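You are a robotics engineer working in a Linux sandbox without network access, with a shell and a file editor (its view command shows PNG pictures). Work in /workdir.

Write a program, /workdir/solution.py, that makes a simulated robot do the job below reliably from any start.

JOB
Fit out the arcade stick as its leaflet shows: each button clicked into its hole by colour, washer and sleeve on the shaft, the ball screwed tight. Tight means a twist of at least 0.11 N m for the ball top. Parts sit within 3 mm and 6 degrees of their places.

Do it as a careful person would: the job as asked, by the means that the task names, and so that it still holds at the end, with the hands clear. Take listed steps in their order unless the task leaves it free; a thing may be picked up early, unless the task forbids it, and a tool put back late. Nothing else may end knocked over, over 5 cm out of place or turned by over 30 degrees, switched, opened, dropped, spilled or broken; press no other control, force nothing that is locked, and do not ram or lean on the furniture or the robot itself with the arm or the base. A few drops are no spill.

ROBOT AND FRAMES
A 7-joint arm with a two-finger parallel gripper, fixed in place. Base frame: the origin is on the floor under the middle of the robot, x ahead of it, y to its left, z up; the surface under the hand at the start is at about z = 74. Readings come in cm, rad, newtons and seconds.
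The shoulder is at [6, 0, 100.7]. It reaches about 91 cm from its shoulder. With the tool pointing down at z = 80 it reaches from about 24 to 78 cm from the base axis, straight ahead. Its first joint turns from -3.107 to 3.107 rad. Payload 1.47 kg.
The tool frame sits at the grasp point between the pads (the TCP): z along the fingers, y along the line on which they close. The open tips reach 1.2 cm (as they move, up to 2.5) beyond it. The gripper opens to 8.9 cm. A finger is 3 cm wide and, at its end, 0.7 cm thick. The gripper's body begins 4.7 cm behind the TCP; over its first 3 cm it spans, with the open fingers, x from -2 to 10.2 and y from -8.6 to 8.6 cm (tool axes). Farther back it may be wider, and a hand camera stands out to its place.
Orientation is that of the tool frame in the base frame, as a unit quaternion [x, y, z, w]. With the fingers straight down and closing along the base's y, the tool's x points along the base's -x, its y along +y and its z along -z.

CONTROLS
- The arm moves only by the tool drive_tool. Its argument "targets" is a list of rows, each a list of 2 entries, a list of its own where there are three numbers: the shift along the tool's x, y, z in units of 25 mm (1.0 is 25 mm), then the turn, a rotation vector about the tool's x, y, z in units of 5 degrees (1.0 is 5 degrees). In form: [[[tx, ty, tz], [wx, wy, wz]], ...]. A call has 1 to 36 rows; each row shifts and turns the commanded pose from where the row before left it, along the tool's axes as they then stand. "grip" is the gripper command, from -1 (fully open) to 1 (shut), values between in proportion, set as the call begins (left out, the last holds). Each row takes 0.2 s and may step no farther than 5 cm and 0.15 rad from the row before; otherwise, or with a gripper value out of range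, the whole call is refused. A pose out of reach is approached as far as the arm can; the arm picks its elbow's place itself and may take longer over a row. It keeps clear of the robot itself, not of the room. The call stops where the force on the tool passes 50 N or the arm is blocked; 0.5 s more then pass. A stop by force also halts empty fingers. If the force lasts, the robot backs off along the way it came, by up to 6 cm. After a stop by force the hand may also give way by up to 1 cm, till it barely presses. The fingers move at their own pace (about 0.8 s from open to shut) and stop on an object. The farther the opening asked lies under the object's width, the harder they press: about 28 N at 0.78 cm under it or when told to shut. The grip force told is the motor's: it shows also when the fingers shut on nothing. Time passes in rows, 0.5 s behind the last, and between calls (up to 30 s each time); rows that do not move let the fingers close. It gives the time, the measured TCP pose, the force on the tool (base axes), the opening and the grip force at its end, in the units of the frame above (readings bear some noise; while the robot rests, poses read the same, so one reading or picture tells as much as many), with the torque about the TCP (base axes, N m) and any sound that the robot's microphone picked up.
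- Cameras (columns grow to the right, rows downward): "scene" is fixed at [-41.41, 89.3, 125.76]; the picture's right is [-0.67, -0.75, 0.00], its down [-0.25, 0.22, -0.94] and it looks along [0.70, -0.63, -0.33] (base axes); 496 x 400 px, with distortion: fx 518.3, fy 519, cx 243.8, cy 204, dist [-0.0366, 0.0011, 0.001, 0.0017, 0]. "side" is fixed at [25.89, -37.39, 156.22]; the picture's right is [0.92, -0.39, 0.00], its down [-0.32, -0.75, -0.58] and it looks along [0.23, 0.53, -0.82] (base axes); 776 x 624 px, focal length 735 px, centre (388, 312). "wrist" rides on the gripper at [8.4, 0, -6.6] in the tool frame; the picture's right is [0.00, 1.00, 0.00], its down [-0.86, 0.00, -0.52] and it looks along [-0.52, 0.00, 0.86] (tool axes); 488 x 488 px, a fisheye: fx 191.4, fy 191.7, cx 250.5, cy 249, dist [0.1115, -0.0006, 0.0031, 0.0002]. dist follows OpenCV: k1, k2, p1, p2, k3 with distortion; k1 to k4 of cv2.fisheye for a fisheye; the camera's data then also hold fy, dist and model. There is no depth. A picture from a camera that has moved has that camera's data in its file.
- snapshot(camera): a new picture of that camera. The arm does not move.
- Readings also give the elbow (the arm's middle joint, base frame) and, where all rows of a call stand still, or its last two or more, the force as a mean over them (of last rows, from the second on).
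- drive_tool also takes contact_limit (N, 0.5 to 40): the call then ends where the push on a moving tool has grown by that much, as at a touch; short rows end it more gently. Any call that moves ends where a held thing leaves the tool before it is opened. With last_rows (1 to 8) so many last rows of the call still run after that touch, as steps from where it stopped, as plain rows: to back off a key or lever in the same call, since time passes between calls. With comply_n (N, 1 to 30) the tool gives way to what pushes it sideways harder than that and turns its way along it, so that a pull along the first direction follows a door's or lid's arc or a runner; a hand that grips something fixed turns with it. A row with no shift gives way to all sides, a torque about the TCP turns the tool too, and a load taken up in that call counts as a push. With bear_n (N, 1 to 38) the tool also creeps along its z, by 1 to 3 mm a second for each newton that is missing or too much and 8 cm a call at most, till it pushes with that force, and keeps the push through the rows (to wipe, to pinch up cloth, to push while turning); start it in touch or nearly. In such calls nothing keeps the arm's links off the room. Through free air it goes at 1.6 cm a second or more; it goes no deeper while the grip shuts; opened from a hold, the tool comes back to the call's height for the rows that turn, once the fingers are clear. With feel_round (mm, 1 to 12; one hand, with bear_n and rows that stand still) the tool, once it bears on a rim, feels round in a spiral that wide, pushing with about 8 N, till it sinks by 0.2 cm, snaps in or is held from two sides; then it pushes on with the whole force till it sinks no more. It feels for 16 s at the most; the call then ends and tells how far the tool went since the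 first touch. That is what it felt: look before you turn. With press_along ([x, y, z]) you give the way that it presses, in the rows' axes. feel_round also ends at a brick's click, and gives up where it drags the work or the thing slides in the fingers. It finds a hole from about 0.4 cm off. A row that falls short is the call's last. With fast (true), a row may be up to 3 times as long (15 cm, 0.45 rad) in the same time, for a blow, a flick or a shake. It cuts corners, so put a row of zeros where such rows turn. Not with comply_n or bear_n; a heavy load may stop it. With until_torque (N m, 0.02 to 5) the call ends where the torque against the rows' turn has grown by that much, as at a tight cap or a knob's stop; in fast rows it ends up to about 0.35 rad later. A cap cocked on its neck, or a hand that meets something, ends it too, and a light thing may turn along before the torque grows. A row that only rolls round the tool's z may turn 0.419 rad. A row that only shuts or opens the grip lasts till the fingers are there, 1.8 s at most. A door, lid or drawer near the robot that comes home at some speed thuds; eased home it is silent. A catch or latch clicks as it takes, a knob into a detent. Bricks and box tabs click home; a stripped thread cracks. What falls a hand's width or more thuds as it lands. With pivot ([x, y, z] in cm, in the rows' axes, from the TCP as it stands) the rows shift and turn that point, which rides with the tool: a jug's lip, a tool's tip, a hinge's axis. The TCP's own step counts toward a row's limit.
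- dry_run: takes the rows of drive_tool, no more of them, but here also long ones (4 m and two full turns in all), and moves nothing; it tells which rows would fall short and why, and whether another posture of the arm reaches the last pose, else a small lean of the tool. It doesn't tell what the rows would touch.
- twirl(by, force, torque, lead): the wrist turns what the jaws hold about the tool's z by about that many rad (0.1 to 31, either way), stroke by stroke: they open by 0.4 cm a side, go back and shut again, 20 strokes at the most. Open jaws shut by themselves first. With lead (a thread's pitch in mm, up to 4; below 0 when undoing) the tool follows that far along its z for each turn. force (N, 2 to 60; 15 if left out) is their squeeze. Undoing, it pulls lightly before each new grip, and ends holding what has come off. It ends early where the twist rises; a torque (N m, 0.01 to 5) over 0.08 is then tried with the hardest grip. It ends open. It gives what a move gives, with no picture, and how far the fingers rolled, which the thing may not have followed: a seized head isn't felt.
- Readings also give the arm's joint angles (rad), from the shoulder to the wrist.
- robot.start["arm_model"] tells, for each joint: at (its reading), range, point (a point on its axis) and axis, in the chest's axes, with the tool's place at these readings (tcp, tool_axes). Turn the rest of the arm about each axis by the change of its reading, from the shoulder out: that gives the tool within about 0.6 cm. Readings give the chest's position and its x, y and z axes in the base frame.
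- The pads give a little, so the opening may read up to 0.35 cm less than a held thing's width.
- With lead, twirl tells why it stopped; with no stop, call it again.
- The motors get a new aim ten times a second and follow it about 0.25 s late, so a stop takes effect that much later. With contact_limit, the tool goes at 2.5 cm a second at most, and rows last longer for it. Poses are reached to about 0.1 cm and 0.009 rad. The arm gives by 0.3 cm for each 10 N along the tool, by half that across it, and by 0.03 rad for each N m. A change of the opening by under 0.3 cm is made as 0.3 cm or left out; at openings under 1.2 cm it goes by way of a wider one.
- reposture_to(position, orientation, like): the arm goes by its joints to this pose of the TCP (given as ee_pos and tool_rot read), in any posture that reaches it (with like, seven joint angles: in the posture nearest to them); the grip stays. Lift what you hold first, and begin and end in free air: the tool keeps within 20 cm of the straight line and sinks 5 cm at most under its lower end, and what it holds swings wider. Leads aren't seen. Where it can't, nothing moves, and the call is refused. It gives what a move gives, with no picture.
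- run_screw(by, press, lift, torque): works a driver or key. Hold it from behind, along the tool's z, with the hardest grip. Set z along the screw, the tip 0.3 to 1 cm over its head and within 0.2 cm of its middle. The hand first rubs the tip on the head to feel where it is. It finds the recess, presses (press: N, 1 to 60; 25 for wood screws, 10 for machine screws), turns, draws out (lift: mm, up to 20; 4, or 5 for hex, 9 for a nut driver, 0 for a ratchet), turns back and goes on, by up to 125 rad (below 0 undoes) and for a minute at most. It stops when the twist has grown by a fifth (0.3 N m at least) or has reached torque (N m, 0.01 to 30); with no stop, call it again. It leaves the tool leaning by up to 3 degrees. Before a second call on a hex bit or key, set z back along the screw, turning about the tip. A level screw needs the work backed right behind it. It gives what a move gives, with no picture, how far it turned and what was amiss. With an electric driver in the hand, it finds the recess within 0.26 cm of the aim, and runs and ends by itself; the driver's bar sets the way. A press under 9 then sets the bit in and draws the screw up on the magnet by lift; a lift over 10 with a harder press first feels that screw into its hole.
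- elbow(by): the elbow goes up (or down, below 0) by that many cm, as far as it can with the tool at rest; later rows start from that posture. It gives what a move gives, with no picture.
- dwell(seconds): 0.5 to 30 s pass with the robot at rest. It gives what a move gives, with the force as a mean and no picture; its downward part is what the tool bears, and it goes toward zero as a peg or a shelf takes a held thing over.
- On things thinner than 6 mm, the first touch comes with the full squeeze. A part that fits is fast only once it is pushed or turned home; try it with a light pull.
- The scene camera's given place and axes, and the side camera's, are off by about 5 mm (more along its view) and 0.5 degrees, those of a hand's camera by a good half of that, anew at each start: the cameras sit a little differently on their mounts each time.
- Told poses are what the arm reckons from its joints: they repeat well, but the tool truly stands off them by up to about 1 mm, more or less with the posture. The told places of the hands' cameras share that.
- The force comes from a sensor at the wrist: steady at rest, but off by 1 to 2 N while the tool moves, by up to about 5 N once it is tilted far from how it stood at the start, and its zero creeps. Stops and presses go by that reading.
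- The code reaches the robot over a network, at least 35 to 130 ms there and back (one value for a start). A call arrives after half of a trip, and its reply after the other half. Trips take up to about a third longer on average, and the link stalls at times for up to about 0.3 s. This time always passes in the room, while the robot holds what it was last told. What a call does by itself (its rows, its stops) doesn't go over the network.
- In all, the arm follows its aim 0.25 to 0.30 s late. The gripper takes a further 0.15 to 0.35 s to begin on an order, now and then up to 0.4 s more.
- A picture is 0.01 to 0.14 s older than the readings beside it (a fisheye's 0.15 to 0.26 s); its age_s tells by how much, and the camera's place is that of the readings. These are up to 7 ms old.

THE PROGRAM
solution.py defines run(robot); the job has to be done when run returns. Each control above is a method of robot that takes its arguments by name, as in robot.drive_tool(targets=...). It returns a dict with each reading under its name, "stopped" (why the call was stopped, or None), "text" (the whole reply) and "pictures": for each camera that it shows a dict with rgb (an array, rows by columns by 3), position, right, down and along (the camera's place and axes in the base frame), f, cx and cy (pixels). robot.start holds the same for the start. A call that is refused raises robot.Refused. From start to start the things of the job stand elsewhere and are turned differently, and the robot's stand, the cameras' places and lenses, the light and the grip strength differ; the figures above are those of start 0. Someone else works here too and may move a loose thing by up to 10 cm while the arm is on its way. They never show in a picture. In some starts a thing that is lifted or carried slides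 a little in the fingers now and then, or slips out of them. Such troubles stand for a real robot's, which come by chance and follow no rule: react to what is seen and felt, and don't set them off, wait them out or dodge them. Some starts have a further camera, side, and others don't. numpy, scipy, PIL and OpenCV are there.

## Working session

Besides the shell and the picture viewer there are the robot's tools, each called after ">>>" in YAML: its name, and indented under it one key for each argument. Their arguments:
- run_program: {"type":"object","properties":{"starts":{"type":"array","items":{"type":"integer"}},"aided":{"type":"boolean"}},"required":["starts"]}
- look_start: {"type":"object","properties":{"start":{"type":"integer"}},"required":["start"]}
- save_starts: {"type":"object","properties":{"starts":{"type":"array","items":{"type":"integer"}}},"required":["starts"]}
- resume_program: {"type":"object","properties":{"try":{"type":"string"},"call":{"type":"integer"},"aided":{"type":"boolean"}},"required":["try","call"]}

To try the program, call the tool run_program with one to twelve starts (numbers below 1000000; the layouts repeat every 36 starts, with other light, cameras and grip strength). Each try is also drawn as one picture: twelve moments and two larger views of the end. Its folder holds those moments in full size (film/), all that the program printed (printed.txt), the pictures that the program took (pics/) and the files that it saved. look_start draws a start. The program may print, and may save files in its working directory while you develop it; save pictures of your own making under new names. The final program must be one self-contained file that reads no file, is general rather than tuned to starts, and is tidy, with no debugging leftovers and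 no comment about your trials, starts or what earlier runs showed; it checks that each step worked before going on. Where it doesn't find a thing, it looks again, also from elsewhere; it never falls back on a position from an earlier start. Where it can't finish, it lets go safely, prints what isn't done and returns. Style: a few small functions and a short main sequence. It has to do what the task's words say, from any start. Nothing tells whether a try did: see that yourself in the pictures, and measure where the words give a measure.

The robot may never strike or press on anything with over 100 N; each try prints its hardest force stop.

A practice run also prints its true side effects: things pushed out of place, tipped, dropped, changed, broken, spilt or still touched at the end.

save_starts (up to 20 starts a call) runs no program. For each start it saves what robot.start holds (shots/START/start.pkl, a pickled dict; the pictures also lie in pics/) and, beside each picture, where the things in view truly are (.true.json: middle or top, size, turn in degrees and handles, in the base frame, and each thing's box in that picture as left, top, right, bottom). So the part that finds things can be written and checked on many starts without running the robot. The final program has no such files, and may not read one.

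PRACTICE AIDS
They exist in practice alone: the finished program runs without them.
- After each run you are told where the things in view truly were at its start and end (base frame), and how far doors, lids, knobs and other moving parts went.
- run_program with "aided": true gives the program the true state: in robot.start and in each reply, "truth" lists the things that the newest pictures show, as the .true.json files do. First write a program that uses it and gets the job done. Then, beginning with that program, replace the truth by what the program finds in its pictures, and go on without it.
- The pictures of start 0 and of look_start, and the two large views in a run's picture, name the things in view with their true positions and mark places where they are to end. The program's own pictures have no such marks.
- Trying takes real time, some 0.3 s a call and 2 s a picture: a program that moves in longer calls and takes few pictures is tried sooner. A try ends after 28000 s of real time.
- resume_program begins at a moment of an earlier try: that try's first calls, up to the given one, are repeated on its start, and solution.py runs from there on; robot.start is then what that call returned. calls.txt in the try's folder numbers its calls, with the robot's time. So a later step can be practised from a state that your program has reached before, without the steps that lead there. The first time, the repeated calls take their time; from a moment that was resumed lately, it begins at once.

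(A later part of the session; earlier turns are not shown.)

View /workdir/tmp/o_b.png

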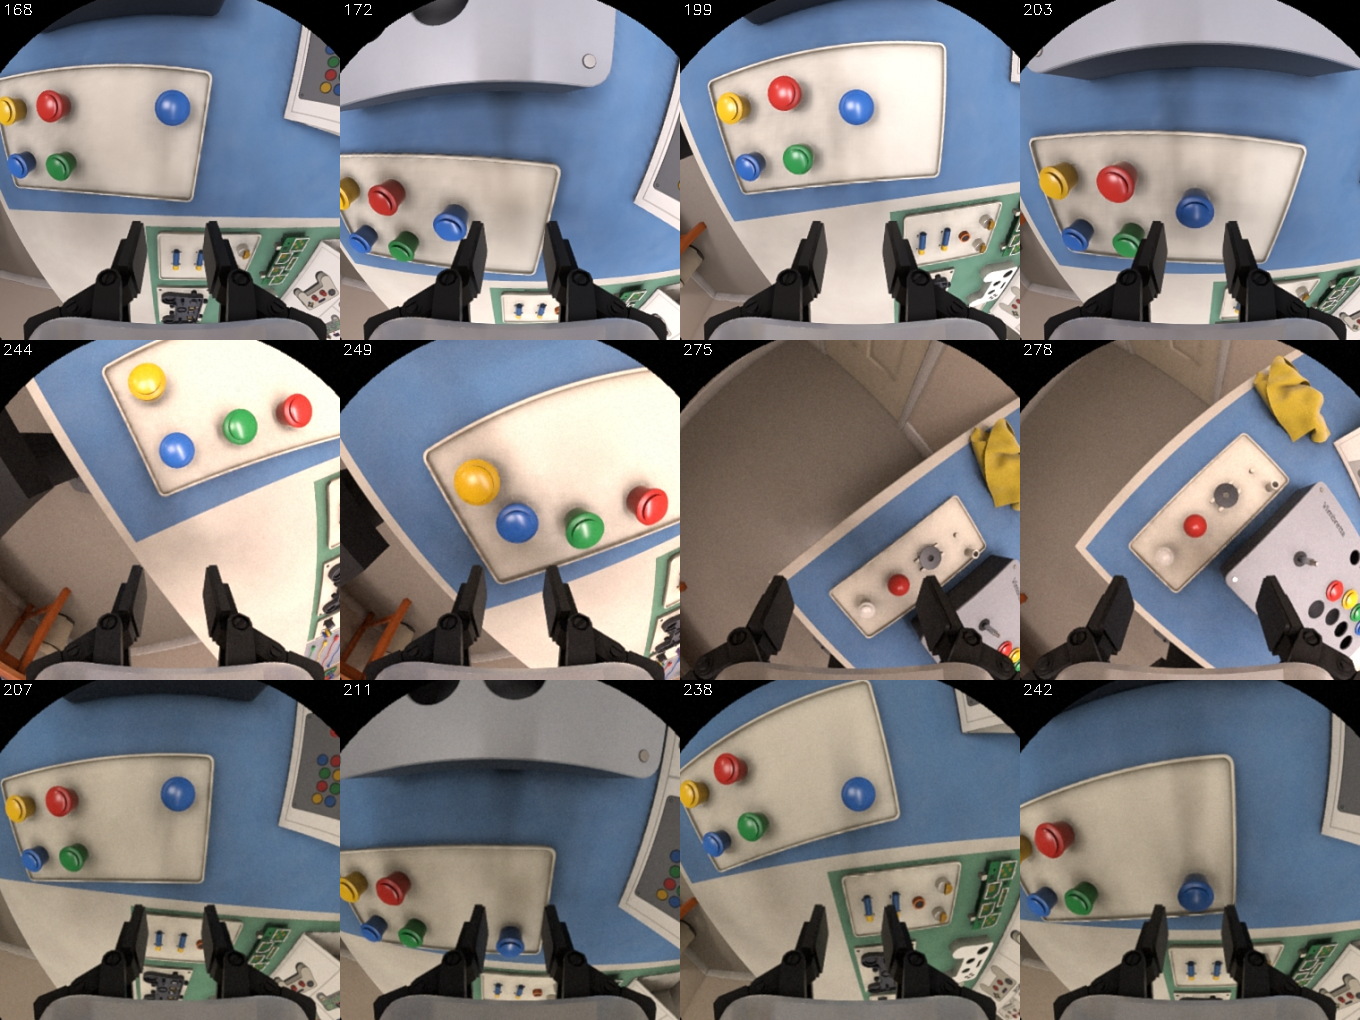

